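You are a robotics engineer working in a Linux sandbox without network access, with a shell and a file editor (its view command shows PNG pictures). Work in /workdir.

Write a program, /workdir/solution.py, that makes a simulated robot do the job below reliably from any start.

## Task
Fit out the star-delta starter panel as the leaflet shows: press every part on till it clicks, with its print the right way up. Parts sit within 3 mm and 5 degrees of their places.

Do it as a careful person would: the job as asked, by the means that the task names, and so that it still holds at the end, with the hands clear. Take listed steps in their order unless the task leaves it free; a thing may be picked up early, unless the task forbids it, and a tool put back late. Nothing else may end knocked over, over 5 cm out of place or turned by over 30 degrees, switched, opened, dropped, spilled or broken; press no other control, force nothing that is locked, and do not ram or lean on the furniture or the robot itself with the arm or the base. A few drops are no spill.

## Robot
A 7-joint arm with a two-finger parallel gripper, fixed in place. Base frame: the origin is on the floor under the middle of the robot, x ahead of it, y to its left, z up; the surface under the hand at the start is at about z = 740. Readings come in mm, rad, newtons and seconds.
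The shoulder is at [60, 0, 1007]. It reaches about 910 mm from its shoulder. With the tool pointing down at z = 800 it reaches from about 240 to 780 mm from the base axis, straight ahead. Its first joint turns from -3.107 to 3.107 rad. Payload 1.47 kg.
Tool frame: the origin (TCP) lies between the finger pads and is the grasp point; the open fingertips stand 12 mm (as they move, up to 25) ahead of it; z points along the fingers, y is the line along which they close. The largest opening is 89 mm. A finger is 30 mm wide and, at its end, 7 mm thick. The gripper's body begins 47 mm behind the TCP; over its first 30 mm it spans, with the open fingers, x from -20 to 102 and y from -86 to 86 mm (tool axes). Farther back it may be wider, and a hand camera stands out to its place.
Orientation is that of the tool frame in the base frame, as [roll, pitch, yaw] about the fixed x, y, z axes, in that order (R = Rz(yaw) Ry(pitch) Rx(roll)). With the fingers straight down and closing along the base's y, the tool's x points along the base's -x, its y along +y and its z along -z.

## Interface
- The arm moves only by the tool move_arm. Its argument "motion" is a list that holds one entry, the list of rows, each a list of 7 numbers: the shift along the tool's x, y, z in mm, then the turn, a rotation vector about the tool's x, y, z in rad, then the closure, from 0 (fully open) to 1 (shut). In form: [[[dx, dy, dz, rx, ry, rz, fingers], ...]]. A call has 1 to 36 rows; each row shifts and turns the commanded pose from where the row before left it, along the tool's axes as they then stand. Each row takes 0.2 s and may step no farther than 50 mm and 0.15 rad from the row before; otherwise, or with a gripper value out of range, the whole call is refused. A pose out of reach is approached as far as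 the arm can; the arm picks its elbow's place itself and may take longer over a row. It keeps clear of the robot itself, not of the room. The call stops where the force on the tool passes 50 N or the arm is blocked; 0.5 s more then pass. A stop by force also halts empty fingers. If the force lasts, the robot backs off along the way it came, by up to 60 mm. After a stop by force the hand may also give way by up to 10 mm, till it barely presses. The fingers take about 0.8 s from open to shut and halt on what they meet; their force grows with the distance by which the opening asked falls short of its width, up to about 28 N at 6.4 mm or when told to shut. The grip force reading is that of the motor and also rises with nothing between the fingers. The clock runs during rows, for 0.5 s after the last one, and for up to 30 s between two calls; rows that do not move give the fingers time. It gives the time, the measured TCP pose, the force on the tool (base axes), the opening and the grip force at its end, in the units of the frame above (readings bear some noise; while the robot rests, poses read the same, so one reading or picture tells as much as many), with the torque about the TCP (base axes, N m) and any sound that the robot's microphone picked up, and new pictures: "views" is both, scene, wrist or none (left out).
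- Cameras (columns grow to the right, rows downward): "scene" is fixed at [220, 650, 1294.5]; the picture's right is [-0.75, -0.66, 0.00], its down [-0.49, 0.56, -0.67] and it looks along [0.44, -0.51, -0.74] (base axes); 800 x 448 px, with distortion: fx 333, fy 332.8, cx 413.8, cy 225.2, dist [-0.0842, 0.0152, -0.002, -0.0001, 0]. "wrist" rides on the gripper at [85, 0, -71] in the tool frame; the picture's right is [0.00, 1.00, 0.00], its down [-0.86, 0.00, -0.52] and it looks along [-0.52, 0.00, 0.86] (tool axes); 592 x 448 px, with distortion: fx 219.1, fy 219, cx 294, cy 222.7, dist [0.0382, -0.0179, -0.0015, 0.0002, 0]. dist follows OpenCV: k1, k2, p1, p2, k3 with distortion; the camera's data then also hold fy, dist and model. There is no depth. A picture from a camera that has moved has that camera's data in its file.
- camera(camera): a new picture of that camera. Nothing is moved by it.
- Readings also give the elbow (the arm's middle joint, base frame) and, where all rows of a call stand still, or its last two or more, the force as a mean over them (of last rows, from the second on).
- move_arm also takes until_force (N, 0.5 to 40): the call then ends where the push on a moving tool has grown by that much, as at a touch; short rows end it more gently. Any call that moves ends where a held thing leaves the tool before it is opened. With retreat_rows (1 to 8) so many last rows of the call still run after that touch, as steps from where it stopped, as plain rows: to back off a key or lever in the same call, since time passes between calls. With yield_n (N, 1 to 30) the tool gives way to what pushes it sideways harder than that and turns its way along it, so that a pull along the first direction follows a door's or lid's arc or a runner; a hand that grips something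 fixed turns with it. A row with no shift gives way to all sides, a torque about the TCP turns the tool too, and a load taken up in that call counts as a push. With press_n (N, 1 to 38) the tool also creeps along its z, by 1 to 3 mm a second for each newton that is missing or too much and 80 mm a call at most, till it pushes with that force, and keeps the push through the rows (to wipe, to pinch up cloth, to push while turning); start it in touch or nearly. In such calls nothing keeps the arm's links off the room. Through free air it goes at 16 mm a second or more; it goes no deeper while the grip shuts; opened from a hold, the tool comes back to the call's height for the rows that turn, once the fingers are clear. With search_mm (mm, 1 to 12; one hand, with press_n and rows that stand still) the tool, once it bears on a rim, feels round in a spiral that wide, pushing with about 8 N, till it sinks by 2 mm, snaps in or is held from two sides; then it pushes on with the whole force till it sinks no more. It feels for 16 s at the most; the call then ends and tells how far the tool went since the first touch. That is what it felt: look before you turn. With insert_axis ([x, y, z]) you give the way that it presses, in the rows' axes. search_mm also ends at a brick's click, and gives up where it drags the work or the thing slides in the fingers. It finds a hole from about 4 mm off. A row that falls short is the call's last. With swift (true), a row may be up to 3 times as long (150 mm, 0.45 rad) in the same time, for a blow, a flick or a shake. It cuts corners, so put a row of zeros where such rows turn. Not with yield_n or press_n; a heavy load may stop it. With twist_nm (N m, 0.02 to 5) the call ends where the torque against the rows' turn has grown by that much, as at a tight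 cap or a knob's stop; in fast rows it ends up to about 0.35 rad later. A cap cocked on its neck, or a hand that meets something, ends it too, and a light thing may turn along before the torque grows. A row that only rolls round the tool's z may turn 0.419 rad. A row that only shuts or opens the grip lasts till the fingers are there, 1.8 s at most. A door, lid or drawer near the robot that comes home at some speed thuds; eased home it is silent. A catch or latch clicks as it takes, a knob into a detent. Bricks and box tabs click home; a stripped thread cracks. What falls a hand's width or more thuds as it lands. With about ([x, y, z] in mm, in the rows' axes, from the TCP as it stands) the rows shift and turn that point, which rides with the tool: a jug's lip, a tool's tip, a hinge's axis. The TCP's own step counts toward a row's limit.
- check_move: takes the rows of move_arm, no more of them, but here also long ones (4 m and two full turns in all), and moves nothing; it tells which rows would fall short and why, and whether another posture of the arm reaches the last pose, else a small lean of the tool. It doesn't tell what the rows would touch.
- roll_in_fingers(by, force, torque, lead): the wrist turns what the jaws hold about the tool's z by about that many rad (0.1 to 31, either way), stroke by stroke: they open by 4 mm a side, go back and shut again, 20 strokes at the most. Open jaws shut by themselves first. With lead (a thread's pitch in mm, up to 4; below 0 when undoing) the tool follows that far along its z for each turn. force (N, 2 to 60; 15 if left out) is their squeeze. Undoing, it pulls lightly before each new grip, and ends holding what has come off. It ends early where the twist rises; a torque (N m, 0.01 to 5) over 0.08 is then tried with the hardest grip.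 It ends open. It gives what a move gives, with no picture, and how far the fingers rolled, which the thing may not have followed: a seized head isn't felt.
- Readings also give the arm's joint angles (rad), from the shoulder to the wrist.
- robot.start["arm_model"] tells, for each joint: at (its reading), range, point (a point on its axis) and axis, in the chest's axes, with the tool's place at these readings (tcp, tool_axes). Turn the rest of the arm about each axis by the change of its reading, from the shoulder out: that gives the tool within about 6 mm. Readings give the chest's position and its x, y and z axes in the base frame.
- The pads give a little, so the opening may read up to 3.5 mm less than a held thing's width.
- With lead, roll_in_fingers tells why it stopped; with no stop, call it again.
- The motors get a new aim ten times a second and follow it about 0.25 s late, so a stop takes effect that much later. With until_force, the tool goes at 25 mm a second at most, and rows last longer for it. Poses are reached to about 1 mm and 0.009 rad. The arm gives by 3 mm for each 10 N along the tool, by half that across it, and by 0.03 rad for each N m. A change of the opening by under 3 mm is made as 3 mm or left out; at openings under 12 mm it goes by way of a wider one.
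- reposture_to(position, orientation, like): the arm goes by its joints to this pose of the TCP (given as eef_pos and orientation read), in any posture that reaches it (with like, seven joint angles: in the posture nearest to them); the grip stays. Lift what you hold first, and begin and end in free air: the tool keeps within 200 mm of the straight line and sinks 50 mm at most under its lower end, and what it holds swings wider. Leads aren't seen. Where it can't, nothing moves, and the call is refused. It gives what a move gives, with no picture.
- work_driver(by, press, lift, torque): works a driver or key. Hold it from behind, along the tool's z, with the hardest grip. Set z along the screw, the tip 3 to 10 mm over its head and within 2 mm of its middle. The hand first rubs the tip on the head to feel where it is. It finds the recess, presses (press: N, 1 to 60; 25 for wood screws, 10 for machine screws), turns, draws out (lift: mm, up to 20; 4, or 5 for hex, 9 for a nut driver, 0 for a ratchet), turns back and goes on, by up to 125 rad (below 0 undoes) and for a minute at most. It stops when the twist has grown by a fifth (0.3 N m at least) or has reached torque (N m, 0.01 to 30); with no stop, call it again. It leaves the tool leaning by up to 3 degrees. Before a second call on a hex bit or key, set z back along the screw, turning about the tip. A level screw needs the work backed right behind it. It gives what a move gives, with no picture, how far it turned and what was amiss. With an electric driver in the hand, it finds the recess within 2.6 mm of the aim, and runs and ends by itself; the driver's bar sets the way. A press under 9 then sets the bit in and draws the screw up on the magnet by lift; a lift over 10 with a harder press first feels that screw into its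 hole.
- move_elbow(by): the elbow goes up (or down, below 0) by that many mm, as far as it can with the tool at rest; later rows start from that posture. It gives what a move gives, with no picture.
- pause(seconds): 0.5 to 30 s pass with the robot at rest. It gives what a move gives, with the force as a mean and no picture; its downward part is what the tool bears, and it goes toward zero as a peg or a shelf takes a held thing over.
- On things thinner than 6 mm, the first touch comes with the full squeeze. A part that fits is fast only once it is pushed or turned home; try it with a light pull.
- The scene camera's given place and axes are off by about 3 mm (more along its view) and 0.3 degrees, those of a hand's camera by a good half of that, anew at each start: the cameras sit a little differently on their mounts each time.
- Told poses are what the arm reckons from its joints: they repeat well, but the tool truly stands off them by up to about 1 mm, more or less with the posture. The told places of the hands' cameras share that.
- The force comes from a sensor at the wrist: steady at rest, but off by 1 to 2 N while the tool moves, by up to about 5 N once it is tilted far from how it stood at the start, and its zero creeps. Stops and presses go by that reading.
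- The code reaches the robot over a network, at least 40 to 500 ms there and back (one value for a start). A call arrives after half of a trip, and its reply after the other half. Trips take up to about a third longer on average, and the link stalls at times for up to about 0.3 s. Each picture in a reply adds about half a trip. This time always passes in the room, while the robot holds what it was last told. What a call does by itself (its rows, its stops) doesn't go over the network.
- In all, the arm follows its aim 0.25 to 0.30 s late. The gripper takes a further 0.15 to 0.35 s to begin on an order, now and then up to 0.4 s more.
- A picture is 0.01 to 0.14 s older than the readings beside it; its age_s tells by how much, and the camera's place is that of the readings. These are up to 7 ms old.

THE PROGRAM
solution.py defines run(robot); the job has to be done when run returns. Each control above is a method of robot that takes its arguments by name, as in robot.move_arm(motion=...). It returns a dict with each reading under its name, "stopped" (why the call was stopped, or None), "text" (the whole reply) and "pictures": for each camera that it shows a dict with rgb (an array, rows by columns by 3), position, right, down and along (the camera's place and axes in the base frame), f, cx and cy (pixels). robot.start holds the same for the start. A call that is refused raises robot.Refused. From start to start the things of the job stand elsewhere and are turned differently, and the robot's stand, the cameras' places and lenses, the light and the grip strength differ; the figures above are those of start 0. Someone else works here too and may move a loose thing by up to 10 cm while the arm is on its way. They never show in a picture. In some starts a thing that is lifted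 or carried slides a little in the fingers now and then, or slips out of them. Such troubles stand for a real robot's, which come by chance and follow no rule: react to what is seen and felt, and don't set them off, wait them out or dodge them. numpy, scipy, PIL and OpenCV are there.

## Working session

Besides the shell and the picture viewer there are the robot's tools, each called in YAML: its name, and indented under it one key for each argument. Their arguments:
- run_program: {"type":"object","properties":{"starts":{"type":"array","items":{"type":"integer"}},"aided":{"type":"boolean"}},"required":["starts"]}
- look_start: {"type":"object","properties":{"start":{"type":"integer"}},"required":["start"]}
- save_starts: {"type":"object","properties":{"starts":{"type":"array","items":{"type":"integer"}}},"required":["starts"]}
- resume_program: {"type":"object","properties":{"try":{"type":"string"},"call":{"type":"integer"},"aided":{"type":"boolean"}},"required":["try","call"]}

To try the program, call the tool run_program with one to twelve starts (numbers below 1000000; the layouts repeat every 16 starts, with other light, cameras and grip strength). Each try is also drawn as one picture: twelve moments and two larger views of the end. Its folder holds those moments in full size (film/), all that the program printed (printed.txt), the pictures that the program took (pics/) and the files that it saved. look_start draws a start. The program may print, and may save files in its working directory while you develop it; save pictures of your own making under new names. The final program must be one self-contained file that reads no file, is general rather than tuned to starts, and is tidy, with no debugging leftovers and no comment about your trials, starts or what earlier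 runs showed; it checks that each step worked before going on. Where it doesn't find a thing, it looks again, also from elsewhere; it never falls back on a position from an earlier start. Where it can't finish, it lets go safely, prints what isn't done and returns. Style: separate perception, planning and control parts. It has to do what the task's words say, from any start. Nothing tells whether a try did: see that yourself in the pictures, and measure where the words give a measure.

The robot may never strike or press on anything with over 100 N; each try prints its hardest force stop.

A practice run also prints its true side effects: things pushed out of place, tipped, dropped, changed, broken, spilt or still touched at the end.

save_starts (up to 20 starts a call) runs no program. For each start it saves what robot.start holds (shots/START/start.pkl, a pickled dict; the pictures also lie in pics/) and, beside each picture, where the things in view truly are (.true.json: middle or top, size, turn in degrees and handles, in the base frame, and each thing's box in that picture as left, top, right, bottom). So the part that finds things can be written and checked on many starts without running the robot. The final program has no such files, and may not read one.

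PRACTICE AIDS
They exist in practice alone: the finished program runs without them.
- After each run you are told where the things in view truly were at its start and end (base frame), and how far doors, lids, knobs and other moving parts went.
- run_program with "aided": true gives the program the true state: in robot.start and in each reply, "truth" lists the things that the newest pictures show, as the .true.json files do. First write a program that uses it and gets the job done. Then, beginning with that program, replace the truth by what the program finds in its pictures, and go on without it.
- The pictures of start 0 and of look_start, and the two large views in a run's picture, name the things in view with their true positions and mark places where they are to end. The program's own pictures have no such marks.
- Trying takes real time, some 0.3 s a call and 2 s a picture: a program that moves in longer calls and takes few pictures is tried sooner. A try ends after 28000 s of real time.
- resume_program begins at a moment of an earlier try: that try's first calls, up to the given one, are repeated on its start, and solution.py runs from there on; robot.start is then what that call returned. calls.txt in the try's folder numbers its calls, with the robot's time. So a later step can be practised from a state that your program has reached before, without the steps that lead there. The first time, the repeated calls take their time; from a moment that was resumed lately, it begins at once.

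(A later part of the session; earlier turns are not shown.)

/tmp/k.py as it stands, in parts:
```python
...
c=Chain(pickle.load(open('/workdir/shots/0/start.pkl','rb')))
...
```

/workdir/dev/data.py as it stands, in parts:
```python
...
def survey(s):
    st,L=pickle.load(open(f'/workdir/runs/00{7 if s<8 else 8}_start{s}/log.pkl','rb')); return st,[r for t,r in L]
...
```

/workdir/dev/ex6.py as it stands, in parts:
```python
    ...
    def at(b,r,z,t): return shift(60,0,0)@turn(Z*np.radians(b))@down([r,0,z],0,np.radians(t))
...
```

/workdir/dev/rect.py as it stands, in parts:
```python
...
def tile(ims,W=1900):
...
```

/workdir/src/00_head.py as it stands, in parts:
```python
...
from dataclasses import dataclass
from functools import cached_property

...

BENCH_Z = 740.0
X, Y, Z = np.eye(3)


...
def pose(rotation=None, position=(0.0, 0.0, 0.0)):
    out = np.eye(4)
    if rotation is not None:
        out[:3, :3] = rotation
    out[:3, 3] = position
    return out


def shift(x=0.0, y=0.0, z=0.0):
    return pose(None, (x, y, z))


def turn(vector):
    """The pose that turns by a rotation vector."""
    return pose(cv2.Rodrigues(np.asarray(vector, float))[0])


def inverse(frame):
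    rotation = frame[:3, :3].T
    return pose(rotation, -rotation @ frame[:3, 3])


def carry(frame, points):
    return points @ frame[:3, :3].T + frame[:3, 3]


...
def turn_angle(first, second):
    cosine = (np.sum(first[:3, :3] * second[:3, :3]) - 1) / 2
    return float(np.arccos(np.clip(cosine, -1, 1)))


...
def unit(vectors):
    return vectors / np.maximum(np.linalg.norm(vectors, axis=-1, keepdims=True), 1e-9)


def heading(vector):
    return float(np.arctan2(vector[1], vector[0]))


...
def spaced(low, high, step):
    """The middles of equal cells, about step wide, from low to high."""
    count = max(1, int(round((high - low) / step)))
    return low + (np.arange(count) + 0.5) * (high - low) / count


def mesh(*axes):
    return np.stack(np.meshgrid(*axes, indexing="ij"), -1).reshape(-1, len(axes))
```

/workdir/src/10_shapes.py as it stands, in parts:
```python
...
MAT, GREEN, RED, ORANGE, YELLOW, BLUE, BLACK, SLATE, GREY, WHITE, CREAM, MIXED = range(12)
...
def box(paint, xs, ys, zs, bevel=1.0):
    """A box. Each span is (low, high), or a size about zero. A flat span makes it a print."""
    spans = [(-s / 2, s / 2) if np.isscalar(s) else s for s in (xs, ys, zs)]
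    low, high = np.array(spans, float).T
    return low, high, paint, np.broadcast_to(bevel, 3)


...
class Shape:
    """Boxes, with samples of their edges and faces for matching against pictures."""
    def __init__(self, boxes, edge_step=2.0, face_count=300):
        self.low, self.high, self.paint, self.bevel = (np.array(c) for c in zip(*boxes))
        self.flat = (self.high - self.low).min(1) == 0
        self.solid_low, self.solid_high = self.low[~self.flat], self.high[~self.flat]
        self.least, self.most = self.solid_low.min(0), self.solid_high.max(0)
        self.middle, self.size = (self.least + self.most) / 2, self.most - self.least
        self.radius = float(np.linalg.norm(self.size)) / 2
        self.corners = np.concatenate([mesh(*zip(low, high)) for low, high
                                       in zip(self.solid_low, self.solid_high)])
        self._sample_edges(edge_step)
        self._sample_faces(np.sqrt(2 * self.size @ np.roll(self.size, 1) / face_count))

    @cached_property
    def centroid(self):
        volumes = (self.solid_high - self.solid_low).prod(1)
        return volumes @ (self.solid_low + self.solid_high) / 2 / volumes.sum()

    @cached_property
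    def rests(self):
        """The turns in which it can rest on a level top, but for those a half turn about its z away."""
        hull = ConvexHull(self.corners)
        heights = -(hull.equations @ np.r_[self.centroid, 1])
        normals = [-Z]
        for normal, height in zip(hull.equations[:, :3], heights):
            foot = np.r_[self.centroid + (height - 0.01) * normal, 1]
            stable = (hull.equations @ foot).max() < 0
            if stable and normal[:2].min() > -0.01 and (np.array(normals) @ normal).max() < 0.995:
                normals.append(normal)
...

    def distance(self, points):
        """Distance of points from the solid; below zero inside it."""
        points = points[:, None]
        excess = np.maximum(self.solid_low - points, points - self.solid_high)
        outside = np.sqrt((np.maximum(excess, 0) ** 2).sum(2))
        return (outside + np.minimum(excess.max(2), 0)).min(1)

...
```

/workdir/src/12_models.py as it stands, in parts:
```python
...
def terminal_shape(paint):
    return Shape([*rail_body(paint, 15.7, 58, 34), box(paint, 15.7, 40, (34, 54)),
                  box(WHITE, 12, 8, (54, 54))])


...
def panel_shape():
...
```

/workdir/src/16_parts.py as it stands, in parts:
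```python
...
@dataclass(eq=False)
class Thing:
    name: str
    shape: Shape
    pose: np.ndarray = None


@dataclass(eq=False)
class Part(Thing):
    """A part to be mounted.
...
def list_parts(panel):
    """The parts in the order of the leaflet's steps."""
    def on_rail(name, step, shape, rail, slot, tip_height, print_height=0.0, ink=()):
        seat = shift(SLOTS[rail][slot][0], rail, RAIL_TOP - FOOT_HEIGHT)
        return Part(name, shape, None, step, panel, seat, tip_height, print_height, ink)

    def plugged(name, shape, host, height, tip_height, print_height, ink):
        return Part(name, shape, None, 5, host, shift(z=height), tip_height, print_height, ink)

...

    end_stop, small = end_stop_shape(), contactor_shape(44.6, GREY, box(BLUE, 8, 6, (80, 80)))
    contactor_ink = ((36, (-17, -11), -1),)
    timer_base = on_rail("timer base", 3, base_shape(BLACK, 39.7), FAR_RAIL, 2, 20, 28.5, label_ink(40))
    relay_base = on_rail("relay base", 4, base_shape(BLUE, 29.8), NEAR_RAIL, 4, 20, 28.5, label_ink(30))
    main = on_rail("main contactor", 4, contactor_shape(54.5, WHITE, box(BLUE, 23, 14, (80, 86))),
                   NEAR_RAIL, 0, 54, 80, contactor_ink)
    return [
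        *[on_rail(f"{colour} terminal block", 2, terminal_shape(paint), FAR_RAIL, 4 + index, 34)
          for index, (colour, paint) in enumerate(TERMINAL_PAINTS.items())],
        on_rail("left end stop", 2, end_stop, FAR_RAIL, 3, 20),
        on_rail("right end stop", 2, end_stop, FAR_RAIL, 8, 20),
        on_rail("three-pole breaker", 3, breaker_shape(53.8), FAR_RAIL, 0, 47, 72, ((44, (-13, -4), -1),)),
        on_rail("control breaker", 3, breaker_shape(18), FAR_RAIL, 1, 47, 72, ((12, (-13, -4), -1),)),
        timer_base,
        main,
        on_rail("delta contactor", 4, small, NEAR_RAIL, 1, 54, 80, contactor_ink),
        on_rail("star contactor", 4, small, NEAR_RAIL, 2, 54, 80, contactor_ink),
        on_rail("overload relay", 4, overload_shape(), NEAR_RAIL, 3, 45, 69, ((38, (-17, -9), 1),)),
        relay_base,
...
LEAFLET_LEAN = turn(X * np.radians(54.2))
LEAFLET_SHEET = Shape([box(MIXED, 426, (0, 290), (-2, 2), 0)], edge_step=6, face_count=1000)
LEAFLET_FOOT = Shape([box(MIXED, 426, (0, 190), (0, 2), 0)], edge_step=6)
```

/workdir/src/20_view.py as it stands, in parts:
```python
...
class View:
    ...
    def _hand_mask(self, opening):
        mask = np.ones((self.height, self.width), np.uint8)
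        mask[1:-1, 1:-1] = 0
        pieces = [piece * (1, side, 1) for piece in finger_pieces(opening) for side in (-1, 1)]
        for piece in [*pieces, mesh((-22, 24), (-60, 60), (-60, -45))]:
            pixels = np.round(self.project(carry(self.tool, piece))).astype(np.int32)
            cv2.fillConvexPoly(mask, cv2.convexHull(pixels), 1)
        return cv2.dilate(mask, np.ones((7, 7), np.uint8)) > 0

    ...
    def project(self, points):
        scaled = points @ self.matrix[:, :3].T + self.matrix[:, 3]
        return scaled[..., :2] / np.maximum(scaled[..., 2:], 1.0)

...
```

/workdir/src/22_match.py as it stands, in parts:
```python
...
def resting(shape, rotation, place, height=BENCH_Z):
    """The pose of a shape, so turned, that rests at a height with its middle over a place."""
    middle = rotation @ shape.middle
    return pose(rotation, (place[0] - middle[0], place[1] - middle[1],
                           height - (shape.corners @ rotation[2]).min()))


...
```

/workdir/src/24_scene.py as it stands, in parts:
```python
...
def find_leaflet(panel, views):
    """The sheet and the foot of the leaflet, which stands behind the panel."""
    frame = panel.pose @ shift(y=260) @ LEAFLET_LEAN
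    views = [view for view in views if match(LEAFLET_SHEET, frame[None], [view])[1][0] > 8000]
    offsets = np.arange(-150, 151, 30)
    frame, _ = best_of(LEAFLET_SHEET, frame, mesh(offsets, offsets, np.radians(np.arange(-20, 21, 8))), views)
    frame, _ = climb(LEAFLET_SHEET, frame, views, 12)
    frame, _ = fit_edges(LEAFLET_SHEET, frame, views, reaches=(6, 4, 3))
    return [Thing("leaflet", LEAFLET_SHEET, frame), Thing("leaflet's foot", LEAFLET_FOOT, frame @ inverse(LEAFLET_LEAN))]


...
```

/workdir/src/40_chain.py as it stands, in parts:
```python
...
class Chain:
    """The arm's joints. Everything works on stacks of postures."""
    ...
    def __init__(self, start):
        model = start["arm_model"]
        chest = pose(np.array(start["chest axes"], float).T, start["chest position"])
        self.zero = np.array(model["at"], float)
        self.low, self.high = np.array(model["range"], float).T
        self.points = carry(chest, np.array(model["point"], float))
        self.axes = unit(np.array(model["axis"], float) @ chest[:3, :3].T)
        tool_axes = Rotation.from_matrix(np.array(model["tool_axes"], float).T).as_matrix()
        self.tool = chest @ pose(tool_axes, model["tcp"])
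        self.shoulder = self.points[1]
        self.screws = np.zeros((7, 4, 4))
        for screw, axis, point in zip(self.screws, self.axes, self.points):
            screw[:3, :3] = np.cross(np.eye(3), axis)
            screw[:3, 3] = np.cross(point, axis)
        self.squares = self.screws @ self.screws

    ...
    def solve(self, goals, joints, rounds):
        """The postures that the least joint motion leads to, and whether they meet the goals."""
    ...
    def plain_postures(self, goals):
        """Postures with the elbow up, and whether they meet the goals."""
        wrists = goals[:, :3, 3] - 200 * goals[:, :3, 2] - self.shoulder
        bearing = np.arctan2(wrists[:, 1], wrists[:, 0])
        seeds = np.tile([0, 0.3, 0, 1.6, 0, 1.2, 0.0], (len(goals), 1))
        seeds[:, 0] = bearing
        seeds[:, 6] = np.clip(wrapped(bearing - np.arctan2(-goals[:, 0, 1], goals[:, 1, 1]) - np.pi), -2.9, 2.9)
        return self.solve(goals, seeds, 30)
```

```bash
cd /workdir && cat > src/14_hand.py <<'EOF'


FULL_OPENING = 89.0
PAD_HALF_WIDTH = 16.0
PAD_LENGTH = 41.0
# The hand's body and its camera, as spans along the tool's x, y and z.
HAND_BODY = [((-23, 23), (-50, 50), (-90, -46)), ((-38, 38), (-50, 50), (-190, -90)),
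             ((-61, -37), (-18, 18), (-122, -81)), ((66, 103), (-22, 22), (-80, -62)),
             ((66, 114), (-22, 22), (-103, -74)), ((30, 85), (-10, 10), (-140, -95))]


def tip_reach(opening):
    """How far the fingertips stand ahead of the TCP: they swing on 55 mm links."""
    return float(np.sqrt(55.0 ** 2 - (opening / 2 - 9) ** 2)) - 30.0


def finger_spans(opening):
    """The boxes of both fingers and their links, as spans along the tool's x, y and z."""
    inner, tip = opening / 2, tip_reach(opening)
    corner_y, corner_z = (np.interp(opening, (0, 36, 89), ends) for ends in ((52, 69, 86), (-40, -49, -70)))
    finger = [((-PAD_HALF_WIDTH, PAD_HALF_WIDTH), (inner, inner + 6.5), (tip - PAD_LENGTH, tip)),
              ((-9, 9), (inner + 6.5, inner + 12.5), (tip - 48, tip - 12)),
              ((-15, 15), (inner + 3, inner + 19), (tip - 56, tip - 40)),
              ((-9, 9), (inner + 3, (inner + 19 + corner_y) / 2), (corner_z - 20, tip - 42)),
              ((-9, 9), (inner + 3, corner_y), (corner_z - 20, (corner_z + tip - 42) / 2))]
    return finger + [(xs, (-ys[1], -ys[0]), zs) for xs, ys, zs in finger]


@cache
def hand_boxes(opening):
    """The whole hand, as the low and high corners of boxes in the tool frame."""
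    return np.array(finger_spans(opening) + HAND_BODY, float).transpose(0, 2, 1)
EOF
python - <<'EOF'
import re
def sub(f,a,b,n=1):
    s=open(f).read(); assert a in s,(f,a); open(f,'w').write(s.replace(a,b,n))
sub('src/00_head.py','from functools import cached_property','from functools import cache, cached_property')
sub('src/00_head.py','''def turn(vector):''','''def raised(frames, height):
    return shift(z=height) @ frames


def turn(vector):''')
sub('src/00_head.py','''def heading(vector):
    return float(np.arctan2(vector[1], vector[0]))
''','''def bearing_of(points):
    """The direction, seen from above, in which points lie from the arm's shoulder."""
    return np.arctan2(points[..., 1] - SHOULDER[1], points[..., 0] - SHOULDER[0])


def radius_of(points):
    return np.linalg.norm(points[..., :2] - SHOULDER[:2], axis=-1)


def pointing_down(position, heading, tilt=0.0):
    """The tool pose with the camera's side toward a heading, and the fingers tilted that way."""
    return shift(*position) @ turn(Z * heading) @ turn(-Y * tilt) @ turn(X * np.pi)
''')
sub('src/00_head.py','BENCH_Z = 740.0\n','BENCH_Z = 740.0\nSHOULDER = np.array([60.0, 0.0, 1007.0])\n')
sub('src/20_view.py','''        pieces = [piece * (1, side, 1) for piece in finger_pieces(opening) for side in (-1, 1)]
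        for piece in [*pieces, mesh((-22, 24), (-60, 60), (-60, -45))]:
            pixels = np.round(self.project(carry(self.tool, piece))).astype(np.int32)
''','''        for spans in [*finger_spans(opening), ((-22, 24), (-60, 60), (-60, -45))]:
            pixels = np.round(self.project(carry(self.tool, mesh(*spans)))).astype(np.int32)
''')
sub('src/10_shapes.py','''        self.solid_low, self.solid_high = self.low[~self.flat], self.high[~self.flat]
''','''        self.solid_low, self.solid_high = self.low[~self.flat], self.high[~self.flat]
        self.boxes = np.stack([self.solid_low, self.solid_high], 1)
''')
sub('src/10_shapes.py','''    @cached_property
    def centroid(self):
        volumes = (self.solid_high - self.solid_low).prod(1)
        return volumes @ (self.solid_low + self.solid_high) / 2 / volumes.sum()
''','''    @cached_property
    def volumes(self):
        return (self.solid_high - self.solid_low).prod(1)

    @cached_property
    def centroid(self):
        return self.volumes @ self.boxes.mean(1) / self.volumes.sum()
''')
sub('src/10_shapes.py','''    def distance(self, points):''','''    def columns(self, axis, step):
        """A grid of lines along an axis: a point on each, and where it enters and leaves the solid."""
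        spans = [spaced(low, high, step) for low, high in zip(self.least, self.most)]
        spans[axis] = [0.0]
        points = mesh(*spans)
        within = (points[:, None] > self.solid_low) & (points[:, None] < self.solid_high)
        within = np.delete(within, axis, 2).all(2)
        enter = np.where(within, self.solid_low[:, axis], np.inf).min(1)
        leave = np.where(within, self.solid_high[:, axis], -np.inf).max(1)
        hit = within.any(1)
        return points[hit], enter[hit], leave[hit]

    def distance(self, points):''')
sub('src/16_parts.py','''class Thing:
    name: str
    shape: Shape
    pose: np.ndarray = None
''','''class Thing:
    """Something on the bench. The hand keeps a berth round it."""
    name: str
    shape: Shape
    pose: np.ndarray = None
    berth: float = 2.5
''')
sub('src/16_parts.py','return Part(name, shape, None, step, panel, seat, tip_height, print_height, ink)','''return Part(name, shape, step=step, host=panel, seat=seat, tip_height=tip_height,
                    print_height=print_height, ink=ink)''')
sub('src/16_parts.py','return Part(name, shape, None, 5, host, shift(z=height), tip_height, print_height, ink)','''return Part(name, shape, step=5, host=host, seat=shift(z=height), tip_height=tip_height,
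                    print_height=print_height, ink=ink)''')
sub('src/16_parts.py','''        *[on_rail(f"{colour} terminal block", 2, terminal_shape(paint), FAR_RAIL, 4 + index, 34)
          for index, (colour, paint) in enumerate(TERMINAL_PAINTS.items())],
        on_rail("left end stop", 2, end_stop, FAR_RAIL, 3, 20),
''','''        *[on_rail(f"{colour} terminal block", 2, terminal_shape(paint), FAR_RAIL, 4 + index, 34)
          for index, (colour, paint) in enumerate(TERMINAL_PAINTS.items())],
        on_rail("left end stop", 2, end_stop, FAR_RAIL, 3, 20),
''')
sub('src/24_scene.py','''    return [Thing("leaflet", LEAFLET_SHEET, frame), Thing("leaflet's foot", LEAFLET_FOOT, frame @ inverse(LEAFLET_LEAN))]''','''    return [Thing("leaflet", LEAFLET_SHEET, frame, 12),
            Thing("leaflet's foot", LEAFLET_FOOT, frame @ inverse(LEAFLET_LEAN), 4)]''')
sub('src/40_chain.py','''        self.shoulder = self.points[1]
''','')
sub('src/40_chain.py','''        wrists = goals[:, :3, 3] - 200 * goals[:, :3, 2] - self.shoulder
        bearing = np.arctan2(wrists[:, 1], wrists[:, 0])
''','''        bearing = bearing_of(goals[:, :3, 3] - 200 * goals[:, :3, 2])
''')
EOF
cat > src/42_room.py <<'EOF'


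# ======================================================================
# Planning: clearance
# ======================================================================

AMPLE = 12.0
ROBOT_FOOT = Thing("robot's foot", Shape([box(WHITE, 130, 130, (0, 340))], edge_step=200),
                   shift(*SHOULDER[:2], BENCH_Z), 15)


def box_gaps(offsets, axes, halves, other_axes, other_halves):
    """The gaps between pairs of boxes, by the best separating plane; below zero where they overlap."""
    crossed = np.cross(axes[:, :, None], other_axes[:, None] + 1e-4).reshape(-1, 9, 3)
    normals = np.concatenate([axes, other_axes, unit(crossed)], 1)
    extent = sum(np.abs(normals @ rows.transpose(0, 2, 1)) @ sizes[..., None]
                 for rows, sizes in ((axes, halves), (other_axes, other_halves)))
    return (np.abs(normals @ offsets[..., None]) - extent).max(1)[:, 0]


class Room:
    """Things to keep clear of, as boxes that are grown by the things' berths."""

    def __init__(self, things):
        self.middles = np.concatenate([carry(thing.pose, thing.shape.boxes.mean(1)) for thing in things])
        self.axes = np.array([thing.pose[:3, :3].T for thing in things for _ in thing.shape.boxes])
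        self.halves = np.concatenate([(thing.shape.solid_high - thing.shape.solid_low) / 2 + thing.berth
                                      for thing in things])

    def distances(self, points):
        """From each point to each box."""
        levels = (self.axes @ self.middles[..., None]).ravel()
        local = np.abs(np.float32(points) @ np.float32(self.axes.reshape(-1, 3).T) - np.float32(levels))
        outside = np.maximum(local - np.float32(self.halves.ravel()), 0) ** 2
        return np.sqrt(outside[..., 0::3] + outside[..., 1::3] + outside[..., 2::3])

    def clearance(self, frames, boxes, enough=AMPLE):
        """For each pose of a body made of boxes: its gap to the room, if less than enough."""
        halves = (boxes[:, 1] - boxes[:, 0]) / 2
        axes = frames[:, :3, :3].transpose(0, 2, 1)
        middles = boxes.mean(1) @ axes + frames[:, None, :3, 3]
        frame, own, other = np.nonzero(self.distances(middles) < enough + np.linalg.norm(halves, axis=1)[:, None])
        gaps = np.full(len(frames), enough, float)
        if len(frame):
            np.minimum.at(gaps, frame, box_gaps(middles[frame, own] - self.middles[other], axes[frame],
                                                halves[own], self.axes[other], self.halves[other]))
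        return gaps

    def arm_clearance(self, tools, joint_points):
        """For each posture: the gap from the wrist and the forearm to the room and the bench."""
        elbows, wrists = joint_points[:, 3], joint_points[:, 5]
        balls = np.stack([tools[:, :3, 3] - back * tools[:, :3, 2] for back in (195, 245)]
                         + [wrists + share * (elbows - wrists) for share in np.linspace(0, 1, 6)], 1)
        radii = np.array([46, 50, 62, 62, 62, 62, 66, 70])
        return (np.minimum(self.distances(balls).min(2), balls[..., 2] - BENCH_Z) - radii).min(1)


def bottoms(frames, boxes):
    """For each pose of a body made of boxes: the height of its lowest corner."""
    ups = frames[:, 2, :3]
    lowest = ups @ boxes.mean(1).T - np.abs(ups) @ (boxes[:, 1] - boxes[:, 0]).T / 2
    return lowest.min(1) + frames[:, 2, 3]
EOF
cat > src/44_grasps.py <<'EOF'


# ======================================================================
# Planning: ways to hold a part
# ======================================================================

FINGER_PLAY = 6.0
WIDEST_HOLD = 81.0
MOST_TILT = np.radians(62)
TIP_CLEARANCE = 2.0
WEIGHT_PER_VOLUME = 1.7e-5
PAD_FRICTION = 40.0


@dataclass
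class Grasps:
    """Holds with one width and one direction: tool poses in the part's frame, and how poor each is."""
    frames: np.ndarray
    width: float
    costs: np.ndarray

    @property
    def opening(self):
        return min(self.width + 2 * FINGER_PLAY, FULL_OPENING)

    def only(self, chosen):
        return Grasps(self.frames[chosen], self.width, self.costs[chosen])


def mounting_grasps(part):
    """From straight above, in the middle or with the pads aside to miss a close neighbour."""
    height = part.tip_height + 0.7 + tip_reach(part.width)
    for heading in (0, np.pi):
        frames = np.array([pointing_down((aside, 0, height), heading) for aside in (0, 8.5, -8.5)])
        yield Grasps(frames, part.width, np.array([0.0, 0.3, 0.3]))


def pad_grasps(shape, axis, rotation):
    """All holds of a shape with the tool so turned in its frame that the fingers close along an axis."""
    step = 2.0
    points, enter, leave = shape.columns(axis, step)
    xs, zs = points @ rotation[:, 0], points @ rotation[:, 2]
    middles = np.arange(xs.min(), xs.max(), step)[:, None]
    tips = np.arange(zs.min() + 6, zs.min() + 54, step)[:, None]
    pad_x, pad_z = np.abs(xs - middles) < PAD_HALF_WIDTH - 1.5, (zs < tips - 1) & (zs > tips - PAD_LENGTH + 3)
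    near_x, near_z = np.abs(xs - middles) < PAD_HALF_WIDTH + 3.5, zs < tips + 3.5
    for low, high in np.unique(np.c_[enter, leave], axis=0):
        face = np.float64((enter == low) & (leave == high))
        wider = np.float64((enter < low) | (leave > high))
        count, sum_x, sum_z, squares = ((pad_x * face * term) @ pad_z.T for term in (1, xs, zs, xs ** 2 + zs ** 2))
        across, deep = np.nonzero((count * step ** 2 >= 60) & ((near_x * wider) @ near_z.T == 0))
        if high - low > WIDEST_HOLD or len(across) == 0:
            continue
        count, sum_x, sum_z, squares = (term[across, deep] for term in (count, sum_x, sum_z, squares))
        touch = np.c_[sum_x, sum_z] / count[:, None]
        spread = np.sqrt(squares / count - (touch ** 2).sum(1))
        lever = np.linalg.norm(touch - shape.centroid @ rotation[:, [0, 2]], axis=1)
        twist = WEIGHT_PER_VOLUME * shape.volumes.sum() * lever / (PAD_FRICTION * spread)
        costs = 2.5 * twist + 8 / np.sqrt(count * step ** 2) + 0.03 * max(0.0, high - low - 70) + 0.4 * (axis == 2)
        frames = np.tile(pose(rotation), (len(costs), 1, 1))
        frames[:, :3, 3] = (middles[across] * rotation[:, 0] + (tips[deep] - tip_reach(high - low)) * rotation[:, 2]
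                            + (low + high) / 2 * np.eye(3)[axis])
        yield Grasps(frames, float(high - low), costs)


def moving_grasps(shape, ups):
    """Holds that leave the hand clear of the bench while the shape rests with any of these directions up."""
    ups = np.array(ups)
    for axis in np.flatnonzero(np.abs(ups).max(0) < 0.5):
        closing, first = np.eye(3)[axis], np.eye(3)[axis - 1]
        for angle, side in itertools.product(np.radians(np.arange(0, 360, 10)), (1, -1)):
            ahead = turn(closing * angle)[:3, :3] @ first
            tilts = np.arccos(np.clip(-ups @ ahead, -1, 1))
            if tilts.max() > MOST_TILT:
                continue
            rotation = np.column_stack([np.cross(side * closing, ahead), side * closing, ahead])
            for grasps in pad_grasps(shape, axis, rotation):
                rests = [resting(shape, facing_up(up), (0, 0)) for up in ups]
                heights = [bottoms(rest @ grasps.frames, hand_boxes(grasps.width)) for rest in rests]
                grasps.costs += 0.3 * ((tilts / MOST_TILT) ** 4).sum()
                grasps = thinned(grasps.only(np.min(heights, 0) > BENCH_Z + TIP_CLEARANCE))
                if len(grasps.costs):
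                    yield grasps


def facing_up(direction):
    """The shortest turn that brings a direction upward."""
    return Rotation.align_vectors([Z], [direction])[0].as_matrix()


def thinned(grasps, spacing=6.0):
    """The best hold of each small cell."""
    order = np.argsort(grasps.costs)
    _, firsts = np.unique(np.floor(grasps.frames[order, :3, 3] / spacing), axis=0, return_index=True)
    return grasps.only(order[firsts])
EOF
cat > src/46_planner.py <<'EOF'


# ======================================================================
# Planning: where to take a part, where to put it, and the way there
# ======================================================================

HOVER = 85.0
LONGEST_STRETCH = 641.0
TRAVEL_CLEARANCE = 20.0
WORKING_RADII = (290.0, 660.0)
# The directions of a part that may end upward when it is put down, best first.
RESTS = ([Z], [X, -X], [Y, -Y, -Z])
# Detours: by how much the hand rises first, and how far it is then drawn in toward the robot.
DETOURS = ((0, 0), (30, 0), (60, 0), (100, 0), (150, 0), (100, 0.35), (100, 0.7), (150, 1))


@dataclass
class Hold:
    """A part and the tool's pose in its frame."""
    part: Part
    frame: np.ndarray
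    width: float
    opening: float

    @property
    def for_mounting(self):
        """Whether the fingers come from the part's top, as they have to for pressing it on."""
        return (self.frame[2, 2] < -np.cos(0.1) and abs(self.frame[1, 1]) > 0.9
                and abs(self.width - self.part.width) < 1
                and abs(self.frame[2, 3] - tip_reach(self.width) - self.part.tip_height) < 6)

    @property
    def boxes(self):
        """The hand with the part in it, in the tool frame."""
        corners = np.array([carry(inverse(self.frame), mesh(*corners.T)) for corners in self.part.shape.boxes])
        return np.concatenate([hand_boxes(self.width), np.stack([corners.min(1), corners.max(1)], 1)])


def crowding(gaps):
    return np.where(gaps < 0, np.inf, 0.9 * (1 - np.maximum(gaps, 0) / AMPLE) ** 2)


class Planner:
    def __init__(self, chain, scene):
        self.chain, self.scene = chain, scene
        self.failures = []

    def room(self, without=None):
        return Room([ROBOT_FOOT, *self.scene.obstacles(without)])

    def shun(self, tool):
        """Notes a tool pose at which something went wrong, so that others are preferred."""
        self.failures.append(tool)

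    def strain(self, tools, room):
        """How awkward it is for the arm to come straight down to each pose; endless where it can't."""
        above, met = self.chain.plain_postures(raised(tools, HOVER))
        joints, also_met = self.chain.solve(tools, above, 10)
        costs, able = np.zeros(len(tools)), met & also_met & (np.abs(joints - above).max(1) < 0.7)
        for postures in (above, joints):
            places, points, _ = self.chain.place(postures)
            margin = np.minimum(postures - self.chain.low, self.chain.high - postures).min(1)
            stretch = np.linalg.norm(points[:, 5] - SHOULDER, axis=1)
            gaps = room.arm_clearance(places, points)
            able &= (margin > 0.22) & (stretch < LONGEST_STRETCH) & (gaps > 5)
            costs += (0.4 * np.maximum(0.7 - margin, 0) + np.maximum(stretch - 610, 0) / 120
                      + np.maximum(35 - gaps, 0) / 100 + 0.1 * np.abs(postures[:, 2]))
        for failure in self.failures:
            costs += ((np.linalg.norm((tools - failure)[:, :3, 3], axis=1) < 30)
                      & ((tools * failure)[:, :3, :3].sum((1, 2)) > 2.8))
        return np.where(able, costs, np.inf)

    @staticmethod
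    def hand_costs(tools, hold, room):
        """How crowded the hand is at each pose, both open and shut."""
        return crowding(np.minimum(*(room.clearance(tools, hand_boxes(gap)) for gap in (hold.width, hold.opening))))

    def picks(self, part, place, families, room):
        """The best hold of each family that the arm can take on the part at a place, as (cost, hold), best first."""
        itself = Room([Thing("", part.shape, place, 0)])
        found = []
        for grasps in families:
            tools = place @ grasps.frames
            costs = grasps.costs + self.hand_costs(tools, grasps, room)
            costs[itself.clearance(tools, hand_boxes(grasps.opening), 3) < 1.5] = np.inf
            costs[bottoms(tools, hand_boxes(grasps.width)) < BENCH_Z + 1] = np.inf
            if np.isfinite(costs.min()):
                found.append((costs.min(), Hold(part, grasps.frames[costs.argmin()], grasps.width, grasps.opening)))
        if not found:
            return []
        strains = self.strain(np.array([place @ hold.frame for _, hold in found]), room)
        return sorted(((cost + strain, hold) for (cost, hold), strain in zip(found, strains) if np.isfinite(strain)),
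                      key=lambda pick: pick[0])

    def seat_grasps(self, part, room):
        """The mounting holds, with the costs that they have at the part's seat."""
        for grasps in mounting_grasps(part):
            tools = part.place @ grasps.frames
            gaps = np.minimum(*(room.clearance(tools, hand_boxes(gap)) for gap in (grasps.width, grasps.opening)))
            grasps.costs += 0.2 * crowding(gaps) + self.strain(tools, room)
            yield grasps

    def next_picks(self, part, place, room):
        """The picks that get on with a part at a place: to mount it if it stands, else to stand it up."""
        if place[2, 2] > 0.98:
            return self.picks(part, place, self.seat_grasps(part, room), room)
        return self.picks(part, place, moving_grasps(part.shape, [place[2, :3], Z]), room)

    def free_spots(self, near, room, count=24):
        """Roomy places on the bench, those near a point first."""
        bench = self.scene.bench
        points = carry(bench.pose, mesh(*(spaced(60 - half, half - 60, 20) for half in bench.shape.most[:2]), (5,)))
        points = points[(radius_of(points) > WORKING_RADII[0]) & (radius_of(points) < WORKING_RADII[1])]
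        merit = np.minimum(room.distances(points).min(1), 85) - 0.04 * np.linalg.norm(points - near, axis=1)
        spots = []
        while len(spots) < count and np.isfinite(merit.max()):
            spots.append(points[merit.argmax()])
            merit[np.linalg.norm(points - spots[-1], axis=1) < 35] = -np.inf
        return spots

    def put(self, hold, up, room, keep_off=None):
        """The best place to put a held part down with a direction of it up, and its cost."""
        part, rotation = hold.part, facing_up(up)
        if -hold.frame[:3, 2] @ up < np.cos(MOST_TILT + 0.1):
            return np.inf, None
        spots = [spot for spot in self.free_spots(part.middle, room)
                 if keep_off is None or np.linalg.norm(spot - keep_off) > 140]
        turns = [turn(Z * angle)[:3, :3] @ rotation for angle in np.radians(np.arange(0, 360, 22.5))]
        places = np.array([resting(part.shape, each, spot) for spot in spots for each in turns]).reshape(-1, 4, 4)
        tools = places @ hold.frame
        way = np.linalg.norm(places[:, :3, 3] - part.middle, axis=1)
        way += np.linalg.norm(places[:, :3, 3] - part.place[:3, 3], axis=1)
        costs = (self.hand_costs(tools, hold, room) + way / 1500
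                 + crowding((room.clearance(places, part.shape.boxes, 3 * AMPLE + 4) - 4) / 3))
        costs[bottoms(tools, hand_boxes(hold.width)) < BENCH_Z + 0.5] = np.inf
        order = np.argsort(costs)[:min(80, np.isfinite(costs).sum())]
        if len(order) == 0:
            return np.inf, None
        costs = costs[order] + self.strain(tools[order], room)
        for index in np.argsort(costs)[:min(8, np.isfinite(costs).sum())]:
            if up[2] < -0.5 or self.next_picks(part, places[order[index]], room):
                return costs[index], places[order[index]]
        return np.inf, None

    def place_for(self, hold, keep_off=None):
        """Where to put a held part down, as nearly upright as the hold allows."""
        room = self.room(without=hold.part)
        places = (self.put(hold, up, room, keep_off)[1] for ups in RESTS for up in ups)
        return next((place for place in places if place is not None), None)

    def hold_to_mount(self, part):
        picks = self.next_picks(part, part.pose, self.room(without=part)) if part.upright else []
        return picks[0][1] if picks else None

    def hold_to_move(self, part, keep_off=None):
        """A hold by which the part can be stood up, or else be brought to a better place."""
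        room = self.room(without=part)
        for ups in RESTS:
            plans = []
            for up in ups:
                for cost, hold in self.picks(part, part.pose, moving_grasps(part.shape, [part.pose[2, :3], up]), room):
                    if len(plans) >= 3 or plans and cost + 0.4 > min(total for total, _ in plans):
                        break
                    put_cost, place = self.put(hold, up, room, keep_off)
                    if place is not None:
                        plans.append((cost + put_cost, hold))
            if plans:
                return min(plans, key=lambda plan: plan[0])[1]
        return None

    def is_clear(self, hold):
        tool = (hold.part.pose @ hold.frame)[None]
        return (np.isfinite(self.hand_costs(tool, hold, self.room(without=hold.part))[0])
                and bottoms(tool, hand_boxes(hold.width))[0] > BENCH_Z + 0.5)

    def route(self, joints, goal, boxes, room):
        """Tool poses that lead from a posture to a goal, and the posture to be taken there."""
        end, met = self.chain.plain_postures(goal[None])
        if not met[0]:
            return None
        ends = np.array([joints, end[0]])
        tools = self.chain.place(ends)[0]
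        hubs = np.array([[0, -0.25, 0, 1.75, 0, 1.6, 0.0]] * 2)
        hubs[:, 0], hubs[:, 6] = bearing_of(tools[:, :3, 3]), ends[:, 6]
        options = []
        for lift, share in DETOURS:
            tops = self.chain.solve(raised(tools, lift), ends, 12)[0]
            inner = tops + share * (hubs - tops)
            places, points, _ = self.chain.place(self._postures([tops[0], *inner, tops[1]], 0.5))
            gap = min(room.clearance(places, boxes, TRAVEL_CLEARANCE).min(), room.arm_clearance(places, points).min(),
                      bottoms(places, boxes).min() - BENCH_Z)
            options.append((gap, [ends[0], tops[0], *inner, tops[1], ends[1]]))
            if gap >= TRAVEL_CLEARANCE:
                break
        gap, knots = max(options, key=lambda option: option[0])
        return ([*self.chain.place(self._postures(knots, 1))[0][1:-1], goal], end[0]) if gap > 0 else None

    def _postures(self, knots, rows):
        """Postures on straight lines through the knots, about so many rows of motion apart."""
        fine = np.concatenate([np.linspace(*pair, 16) for pair in itertools.pairwise(knots)])
        tools = self.chain.place(fine)[0]
        steps = [max(np.linalg.norm((first - second)[:3, 3]) / 40, turn_angle(first, second) / 0.125)
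                 for first, second in itertools.pairwise(tools)]
        lengths = np.r_[0, np.cumsum(steps)]
        marks = np.linspace(0, lengths[-1], int(lengths[-1] / rows) + 2)
        return np.column_stack([np.interp(marks, lengths, column) for column in fine.T])
EOF
cat > dev/pl1.py <<'EOF'
exec(open('/workdir/dev/env.py').read())
R=pickle.load(open('/workdir/dev/fix.pkl','rb'))
ab=['Y','G','R','B','eL','eR','D16','C2','tb','main','dl','st','ovl','rb','rel','tim','aux']
class Sc:
    def obstacles(s,without=None): return [s.panel,*s.leaflet,*[p for p in s.parts if p.pose is not None and p is not without]]
def load(s):
    bs,bp,pp,m,lp=R[s]; lf,P=pickle.load(open(f'/workdir/dev/parts{s}.pkl','rb')); sc=Sc(); sc.panel=Thing('p',panel_shape(),pp,1.0); sc.parts=list_parts(sc.panel)
    sc.bench=Thing('b',Shape([box(MAT,*bs[:2],(-30,0))],edge_step=200),bp); sc.leaflet=[Thing('l',LEAFLET_SHEET,lf,12),Thing('f',LEAFLET_FOOT,lf@inverse(LEAFLET_LEAN),4)]
    for p,T in zip(sc.parts,P): p.pose=T
    if P[-1] is None: sc.parts[-1].pose=shift(231,66,740)@turn(Z*.5)
    return sc
tilt=lambda T:int(round(np.degrees(np.arccos(-T[2,2]))))
if __name__=='__main__':
  st,_=survey(0); ch=Chain(st)
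  for s in [int(a) for a in sys.argv[1:]] or range(16):
    sc=load(s); pl=Planner(ch,sc); q=np.array(st['joint angles']); out=[]; t0=time.time(); rows=0; n=0
    def go(T,boxes,room):
        global q,rows
        r=pl.route(q,T,boxes,room)
        if r is None: out.append('NOROUTE'); q=ch.plain_postures(T[None])[0][0]
        else: q=r[1]; rows+=len(r[0])
    for a,p in zip(ab,sc.parts):
        out.append(a+':')
        for k in range(4):
            h=pl.hold_to_mount(p); m=h is not None
            if not m: h=pl.hold_to_move(p)
            if h is None: out.append('FAIL'); break
            go(raised(p.pose@h.frame,HOVER),hand_boxes(h.opening),pl.room()); n+=1
            T=p.place if m else pl.place_for(h)
            if not m: out[-1]+=f"[{'xyz'[np.abs(h.frame[:3,1]).argmax()]}{h.width:.0f} {tilt(p.pose@h.frame)}>{tilt(T@h.frame)}]"
            elif h.frame[0,3]: out[-1]+=f'{h.frame[0,3]:+.0f}'
            go(raised(T@h.frame,HOVER),h.boxes,pl.room(p)); p.pose=T
            if m: p.berth=.3; break
        else: out.append('LOOP')
        p.pose=p.place; p.berth=.3
    print(s,round(time.time()-t0),'s',n,'moves',rows,'rows',' '.join(out),flush=True)
EOF
python dev/pl1.py 0 1
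```

```text
0 5 s 29 moves 1171 rows Y:[y40 40>50] G:[y58 30>60]+8 R:[y58 40>50]+8 B:[y58 0>0][y58 30>60]+8 eL:[y36 40>50]-8 eR:[z36 30>30][y36 40>50]+8 D16:[y80 40>50] C2: tb: main:[y75 40>50] dl:[y75 40>50] st: ovl: rb: rel:[y28 30>60] tim:[y48 50>40] aux: FAIL
1 6 s 33 moves 1325 rows Y:[z48 0>0][y58 30>60] G:[y58 40>50]+8 R:[y58 40>50]+8 B:[y58 40>50]+8 eL:[y36 40>50]-8 eR:[y52 10>10][y36 40>50]+8 D16: C2: tb:[x40 20>20] main:[y75 40>50] dl:[y75 40>50] st:[y42 40>50] ovl:[y70 40>50] rb: rel:[y28 30>60] tim:[y48 0>0][y48 40>50] aux:
```

```bash
cd /workdir
(python dev/pl1.py 2 3 4 5 6 7 8 > /tmp/a.txt & python dev/pl1.py 9 10 11 12 13 14 15 > /tmp/b.txt; wait); cat /tmp/a.txt /tmp/b.txt
```

```text
2 17 s 37 moves 1378 rows Y:[y58 40>50] G:[y40 40>50]+8 R:[y58 20>20][y58 40>50]+8 B:[y58 10>10][y40 40>50]+8 eL:[y52 0>0][y36 40>50]-8 eR:[y52 0>0][y36 40>50]+8 D16:[y80 30>60] C2: tb:[x40 30>30] main:[y75 40>50] dl:[y75 40>50] st:[y75 40>50] ovl:[y70 40>50] rb:[x30 20>20] rel:[y28 40>50] tim:[y48 40>50] aux:[y40 40>40]
3 18 s 37 moves 1396 rows Y: G:[y58 40>40][y58 40>50]+8 R:[y58 40>50]+8 B:[y58 30>60]+8 eL:[y52 0>0][y36 40>50]-8 eR:[y36 0>0][y36 40>50]+8 D16:[y80 10>10][y80 30>60] C2: tb:[x40 20>20] main:[y75 40>50] dl:[y75 40>50] st:[y75 10>10][y75 40>50] ovl:[y70 30>60] rb: rel:[y28 0>0][y28 40>50] tim:[y48 30>60] aux:[y40 40>40]
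4 19 s 34 moves 1240 rows Y:[y58 40>50] G:[y58 40>40][y58 30>60]+8 R:[y58 40>50]+8 B:[y58 30>60]+8 eL:[y52 0>0][y36 40>50]-8 eR:[y52 20>20][y36 40>50]+8 D16:[y80 30>60] C2: tb: main:[y75 0>0][y75 30>60] dl:[y75 30>60] st: ovl:[z64 50>50][y70 40>50] rb: rel: FAIL tim:[y48 0>0][y48 50>40] aux:[x44 30>30]
5 6 s 32 moves 1156 rows Y:[y58 30>60] G:[y58 40>50]+8 R:[y58 40>50]+8 B:[y58 30>60]+8 eL:[y36 20>20][y36 60>30]-8 eR:[y52 0>0][y36 40>50]+8 D16:[y80 40>50] C2: tb: main:[y75 40>50] dl:[y75 40>50] st:[y75 40>50] ovl:[y70 50>40] rb: rel:[y28 50>40] tim:[y48 40>50] aux:
6 7 s 35 moves 1156 rows Y:[y58 40>50] G:[y58 30>30][y40 40>50]+8 R:[y40 40>50]+8 B:[y40 40>50]+8 eL:[y52 50>50][y36 40>50]-8 eR:[y52 20>20][y36 40>50]+8 D16:[y80 30>60] C2: tb: main:[y75 40>50] dl:[y75 40>50] st:[y75 40>50] ovl:[y70 40>50] rb: rel:[z42 20>20][y28 40>50] tim:[y48 50>40] aux:[x44 30>30]
7 16 s 36 moves 1267 rows Y:[y58 30>60] G:[y58 30>60]+8 R:[y58 0>0][y58 30>60]+8 B:[y58 50>40]+8 eL:[y52 0>0][y36 40>50]-8 eR:[y52 0>0][y36 40>50]+8 D16:[z69 40>40][y80 40>50] C2: tb: main:[y75 20>20][y75 40>50] dl:[y75 40>50] st:[y75 40>50] ovl:[y70 40>50] rb: rel:[y28 30>60] tim:[y48 40>50] aux:[x44 20>20]
8 11 s 37 moves 1250 rows Y:[y58 30>60] G:[z48 20>20][y40 40>50]+8 R:[y58 20>20][y58 50>40]+8 B:[y58 40>50]+8 eL:[y36 0>0][y36 40>50]-8 eR:[y36 40>50]+8 D16:[y80 40>50] C2: tb: main:[y75 40>50] dl:[y75 0>0][y75 30>60] st:[y75 0>0][y75 40>50] ovl:[z64 30>30][y70 40>50] rb: rel:[y28 50>40] tim:[y48 30>60] aux:[x44 40>40]
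9 20 s 35 moves 1150 rows Y:[y58 50>40] G:[y58 0>0][y58 30>60]+8 R:[y58 0>0][y40 40>50]+8 B:[y40 40>50]+8 eL:[y52 0>0][y36 60>30]-8 eR:[y36 40>50]+8 D16:[y80 40>50] C2: tb: main:[y75 40>50] dl:[y75 30>60] st:[y75 0>0][y75 40>50] ovl:[y70 10>10][y70 30>60] rb: FAIL rel:[y28 40>50] tim:[y48 40>50] aux:[x44 40>40]
10 12 s 34 moves 1267 rows Y:[y58 50>40] G:[y58 30>60]+8 R:[y58 20>20][y58 30>60]+8 B:[y58 30>60]+8 eL:[y52 0>0][y36 40>50]-8 eR:[y52 0>0][y36 40>50]+8 D16:[y80 30>60] C2: tb: main: dl:[y75 40>50] st:[y75 40>50] ovl:[y70 40>50] rb: rel:[z42 40>40][y28 40>50] tim:[y48 40>50] aux:[x44 20>20]
11 15 s 34 moves 1363 rows Y:[y58 40>50] G:[y58 50>40]+8 R:[y58 10>10][y58 30>60]+8 B:[y58 40>50]+8 eL:[y36 40>50]-8 eR:[y52 0>0][y36 40>50]+8 D16:[y80 0>0][y80 40>50] C2: tb: main:[y75 50>40] dl:[y75 40>50] st:[y75 40>50] ovl:[y70 40>50] rb: rel:[y28 40>50] tim:[y48 40>50] aux:[x44 40>40]
12 9 s 29 moves 1185 rows Y:[y40 50>40] G:[y58 30>60]+8 R:[y58 30>60]+8 B:[y58 30>60]+8 eL:[y36 60>30]-8 eR:[y36 40>50]+8 D16:[y80 10>10][y80 40>50] C2: tb: main: dl:[y75 40>50] st: ovl:[y70 50>40] rb: rel:[y28 40>50] tim:[y48 40>50] aux:
13 9 s 32 moves 1291 rows Y:[y58 0>0][y58 40>50] G:[y58 40>50]+8 R:[y58 30>60]+8 B:[y40 40>50]+8 eL: FAIL eR:[y52 0>0][y36 40>50]+8 D16:[y80 40>50] C2: tb: main:[y75 40>50] dl:[y75 10>10][y75 40>50] st:[y75 30>60] ovl:[y70 0>0][y70 40>50] rb: rel:[y28 30>60] tim:[y48 40>50] aux:
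14 10 s 36 moves 1340 rows Y:[y40 50>40] G:[y58 0>0][y58 30>60]+8 R:[y58 0>0][y40 40>50]+8 B:[y40 60>30]+8 eL:[y36 0>0][y36 40>50]-8 eR:[y36 40>50]+8 D16:[y80 40>50] C2: tb: main:[y75 30>60] dl:[y75 40>50] st:[z80 20>20][y75 40>50] ovl:[y70 40>40][y70 40>50] rb: rel:[y28 40>50] tim:[y48 40>50] aux:[x44 10>10]
15 9 s 34 moves 1220 rows Y:[y58 10>10][y58 30>60] G:[y58 20>20][y58 30>60]+8 R:[y58 30>60]+8 B:[z48 40>40][y58 40>50]+8 eL:[y36 40>50]-8 eR:+8 D16:[y80 40>50] C2: tb: main:[y75 40>50] dl:[y75 40>50] st:[y75 40>50] ovl:[y70 0>0][y70 40>50] rb: rel:[y28 40>50] tim:[y48 50>40] aux:[y40 20>20]
```

```bash
cd /workdir && cat > dev/pl2.py <<'EOF'
__name__='x'
exec(open('/workdir/dev/pl1.py').read())
st,_=survey(0); ch=Chain(st)
for s,i in ((4,14),(9,13),(13,4),(0,16),(2,16),(6,16),(9,16),(8,16),(15,16)):
    sc=load(s); pl=Planner(ch,sc)
    for p in sc.parts[:i]: p.pose=p.place; p.berth=.3
    p=sc.parts[i]; room=pl.room(p); print(s,p.name,'r',radius_of(p.middle).round(),p.middle,'z axis',p.pose[:3,2],'y',p.pose[:3,1],'leaflet',carry(inverse(sc.leaflet[1].pose),p.middle),'panel',carry(inverse(sc.panel.pose),p.middle))
    ok=[]
    for g in moving_grasps(p.shape,[p.pose[2,:3]]):
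        T=p.pose@g.frames; c=pl.hand_costs(T,g,room); k=c.argmin()
        ok.append((np.isfinite(c[k]),np.isfinite(pl.strain(T[k:k+1],room)[0])))
    ok=np.array(ok); print('   fam',len(ok),ok.sum(0),ok.all(1).sum())
    if p.upright:
        for g in mounting_grasps(p):
            T=p.pose@g.frames; print('   ',pl.hand_costs(T,g,room),pl.strain(T,room),ch.plain_postures(T[:1])[0],ch.plain_postures(raised(T[:1],HOVER))[0])
EOF
python dev/pl2.py
```

```text
4 plug-in relay r 815.0 [ 648.21 -563.46  751.75] z axis [ 0.27  0.96 -0.  ] y [-0.96  0.27  0.  ] leaflet [292.44  97.2   11.65] panel [312.36 234.67  11.69]
   fam 46 [26  4] 0
9 relay base r 824.0 [ 721.82 -491.22  754.25] z axis [-0. -0.  1.] y [-0.98  0.17 -0.  ] leaflet [283.55  99.26  14.24] panel [392.13 256.44  14.22]
   fam 46 [28  5] 0
    [inf inf inf] [inf inf inf] [[-0.64  1.54 -0.    0.07  0.    1.48 -2.04]] [[-0.64  1.29 -0.    0.32  0.    1.48 -2.04]]
    [ inf  inf 0.38] [inf inf inf] [[-0.64  1.54 -0.    0.07  0.    1.48  1.11]] [[-0.64  1.29 -0.    0.32  0.    1.48  1.11]]
13 left end stop r 556.0 [462.54 383.   745.85] z axis [ 1.  0. -0.] y [-0.  1. -0.] leaflet [-341.41 -110.54    6.13] panel [-332.27   45.61    6.13]
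   fam 40 [ 2 37] 2
0 auxiliary block r 183.0 [231.   66.  755.9] z axis [0. 0. 1.] y [-0.48  0.88  0.  ] leaflet [ 119.85 -423.42   16.06] panel [ -15.96 -184.75   16.12]
   fam 48 [27  3] 0
    [0.38 0.38 0.11] [inf inf inf] [[ 0.37 -0.82  0.    3.06  0.    0.67 -0.13]] [[ 0.37 -1.08  0.    3.06  0.    1.09 -0.13]]
    [inf inf inf] [inf inf inf] [[ 0.33 -0.81  0.11  3.06  0.13  0.67  2.94]] [[ 0.31 -1.08  0.08  3.06  0.08  1.09  2.95]]
2 auxiliary block r 250.0 [260.71 149.11 755.9 ] z axis [0. 0. 1.] y [ 0.97  0.24 -0.  ] leaflet [-114.52 -381.6    16.06] panel [-100.83 -154.94   16.07]
   fam 48 [25  9] 5
    [inf inf inf] [inf inf inf] [[ 0.64 -0.27  0.    3.02  0.    0.39  1.97]] [[ 0.64 -0.64  0.    2.94  0.    0.83  1.97]]
    [inf inf inf] [inf inf inf] [[ 0.64 -0.27  0.    3.02  0.    0.39 -1.17]] [[ 0.64 -0.64  0.    2.94  0.    0.83 -1.17]]
6 auxiliary block r 267.0 [262.61 174.61 755.9 ] z axis [0. 0. 1.] y [-1.   -0.04  0.  ] leaflet [-147.97 -377.08   16.05] panel [-222.97 -153.84   16.06]
   fam 48 [47 11] 11
    [0. 0. 0.] [inf inf inf] [[ 0.71 -0.21  0.    2.96  0.    0.39 -0.9 ]] [[ 0.71 -0.55  0.    2.89  0.    0.8  -0.9 ]]
    [0. 0. 0.] [inf inf inf] [[ 0.71 -0.21  0.    2.96  0.    0.39  2.24]] [[ 0.71 -0.55  0.    2.89  0.    0.8   2.24]]
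9 auxiliary block r 242.0 [282.03  96.1  755.9 ] z axis [-0. -0.  1.] y [-0.96 -0.26 -0.  ] leaflet [-283.28 -366.64   16.15] panel [-195.59 -182.81   16.13]
   fam 48 [45 10] 10
    [0. 0. 0.] [inf inf inf] [[ 0.41 -0.31  0.    3.05  0.    0.4  -1.43]] [[ 0.41 -0.68  0.    2.97  0.    0.85 -1.43]]
    [0. 0. 0.] [inf inf inf] [[ 0.41 -0.31  0.    3.05  0.    0.4   1.71]] [[ 0.41 -0.68  0.    2.97  0.    0.85  1.71]]
8 auxiliary block r 265.0 [321.38  44.33 755.9 ] z axis [0. 0. 1.] y [ 0.17  0.99 -0.  ] leaflet [-158.62 -385.13   15.97] panel [-194.15 -144.67   16.  ]
   fam 48 [39 12] 9
    [0.15  inf 0.  ] [inf inf inf] [[ 0.17 -0.22  0.    2.97  0.    0.39  0.34]] [[ 0.17 -0.56  0.    2.9   0.    0.8   0.34]]
    [0.15  inf 0.  ] [inf inf inf] [[ 0.17 -0.22  0.    2.97  0.    0.39 -2.81]] [[ 0.17 -0.56  0.    2.9   0.    0.8  -2.81]]
15 auxiliary block r 731.0 [408.71 642.52 755.9 ] z axis [-0. -0.  1.] y [-0.49  0.87  0.  ] leaflet [-468.28 -148.34   16.11] panel [-490.64   -6.2    16.17]
   fam 48 [48 22] 22
    [0. 0. 0.] [inf inf inf] [[ 1.07  1.31 -0.    0.52  0.    1.3   0.57]] [[ 1.07  1.41 -0.    0.11  0.    1.6   0.57]]
    [0. 0. 0.] [inf inf inf] [[ 1.07  1.31 -0.    0.52  0.    1.3  -2.58]] [[ 1.07  1.42 -0.    0.09  0.    1.62 -2.58]]
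```

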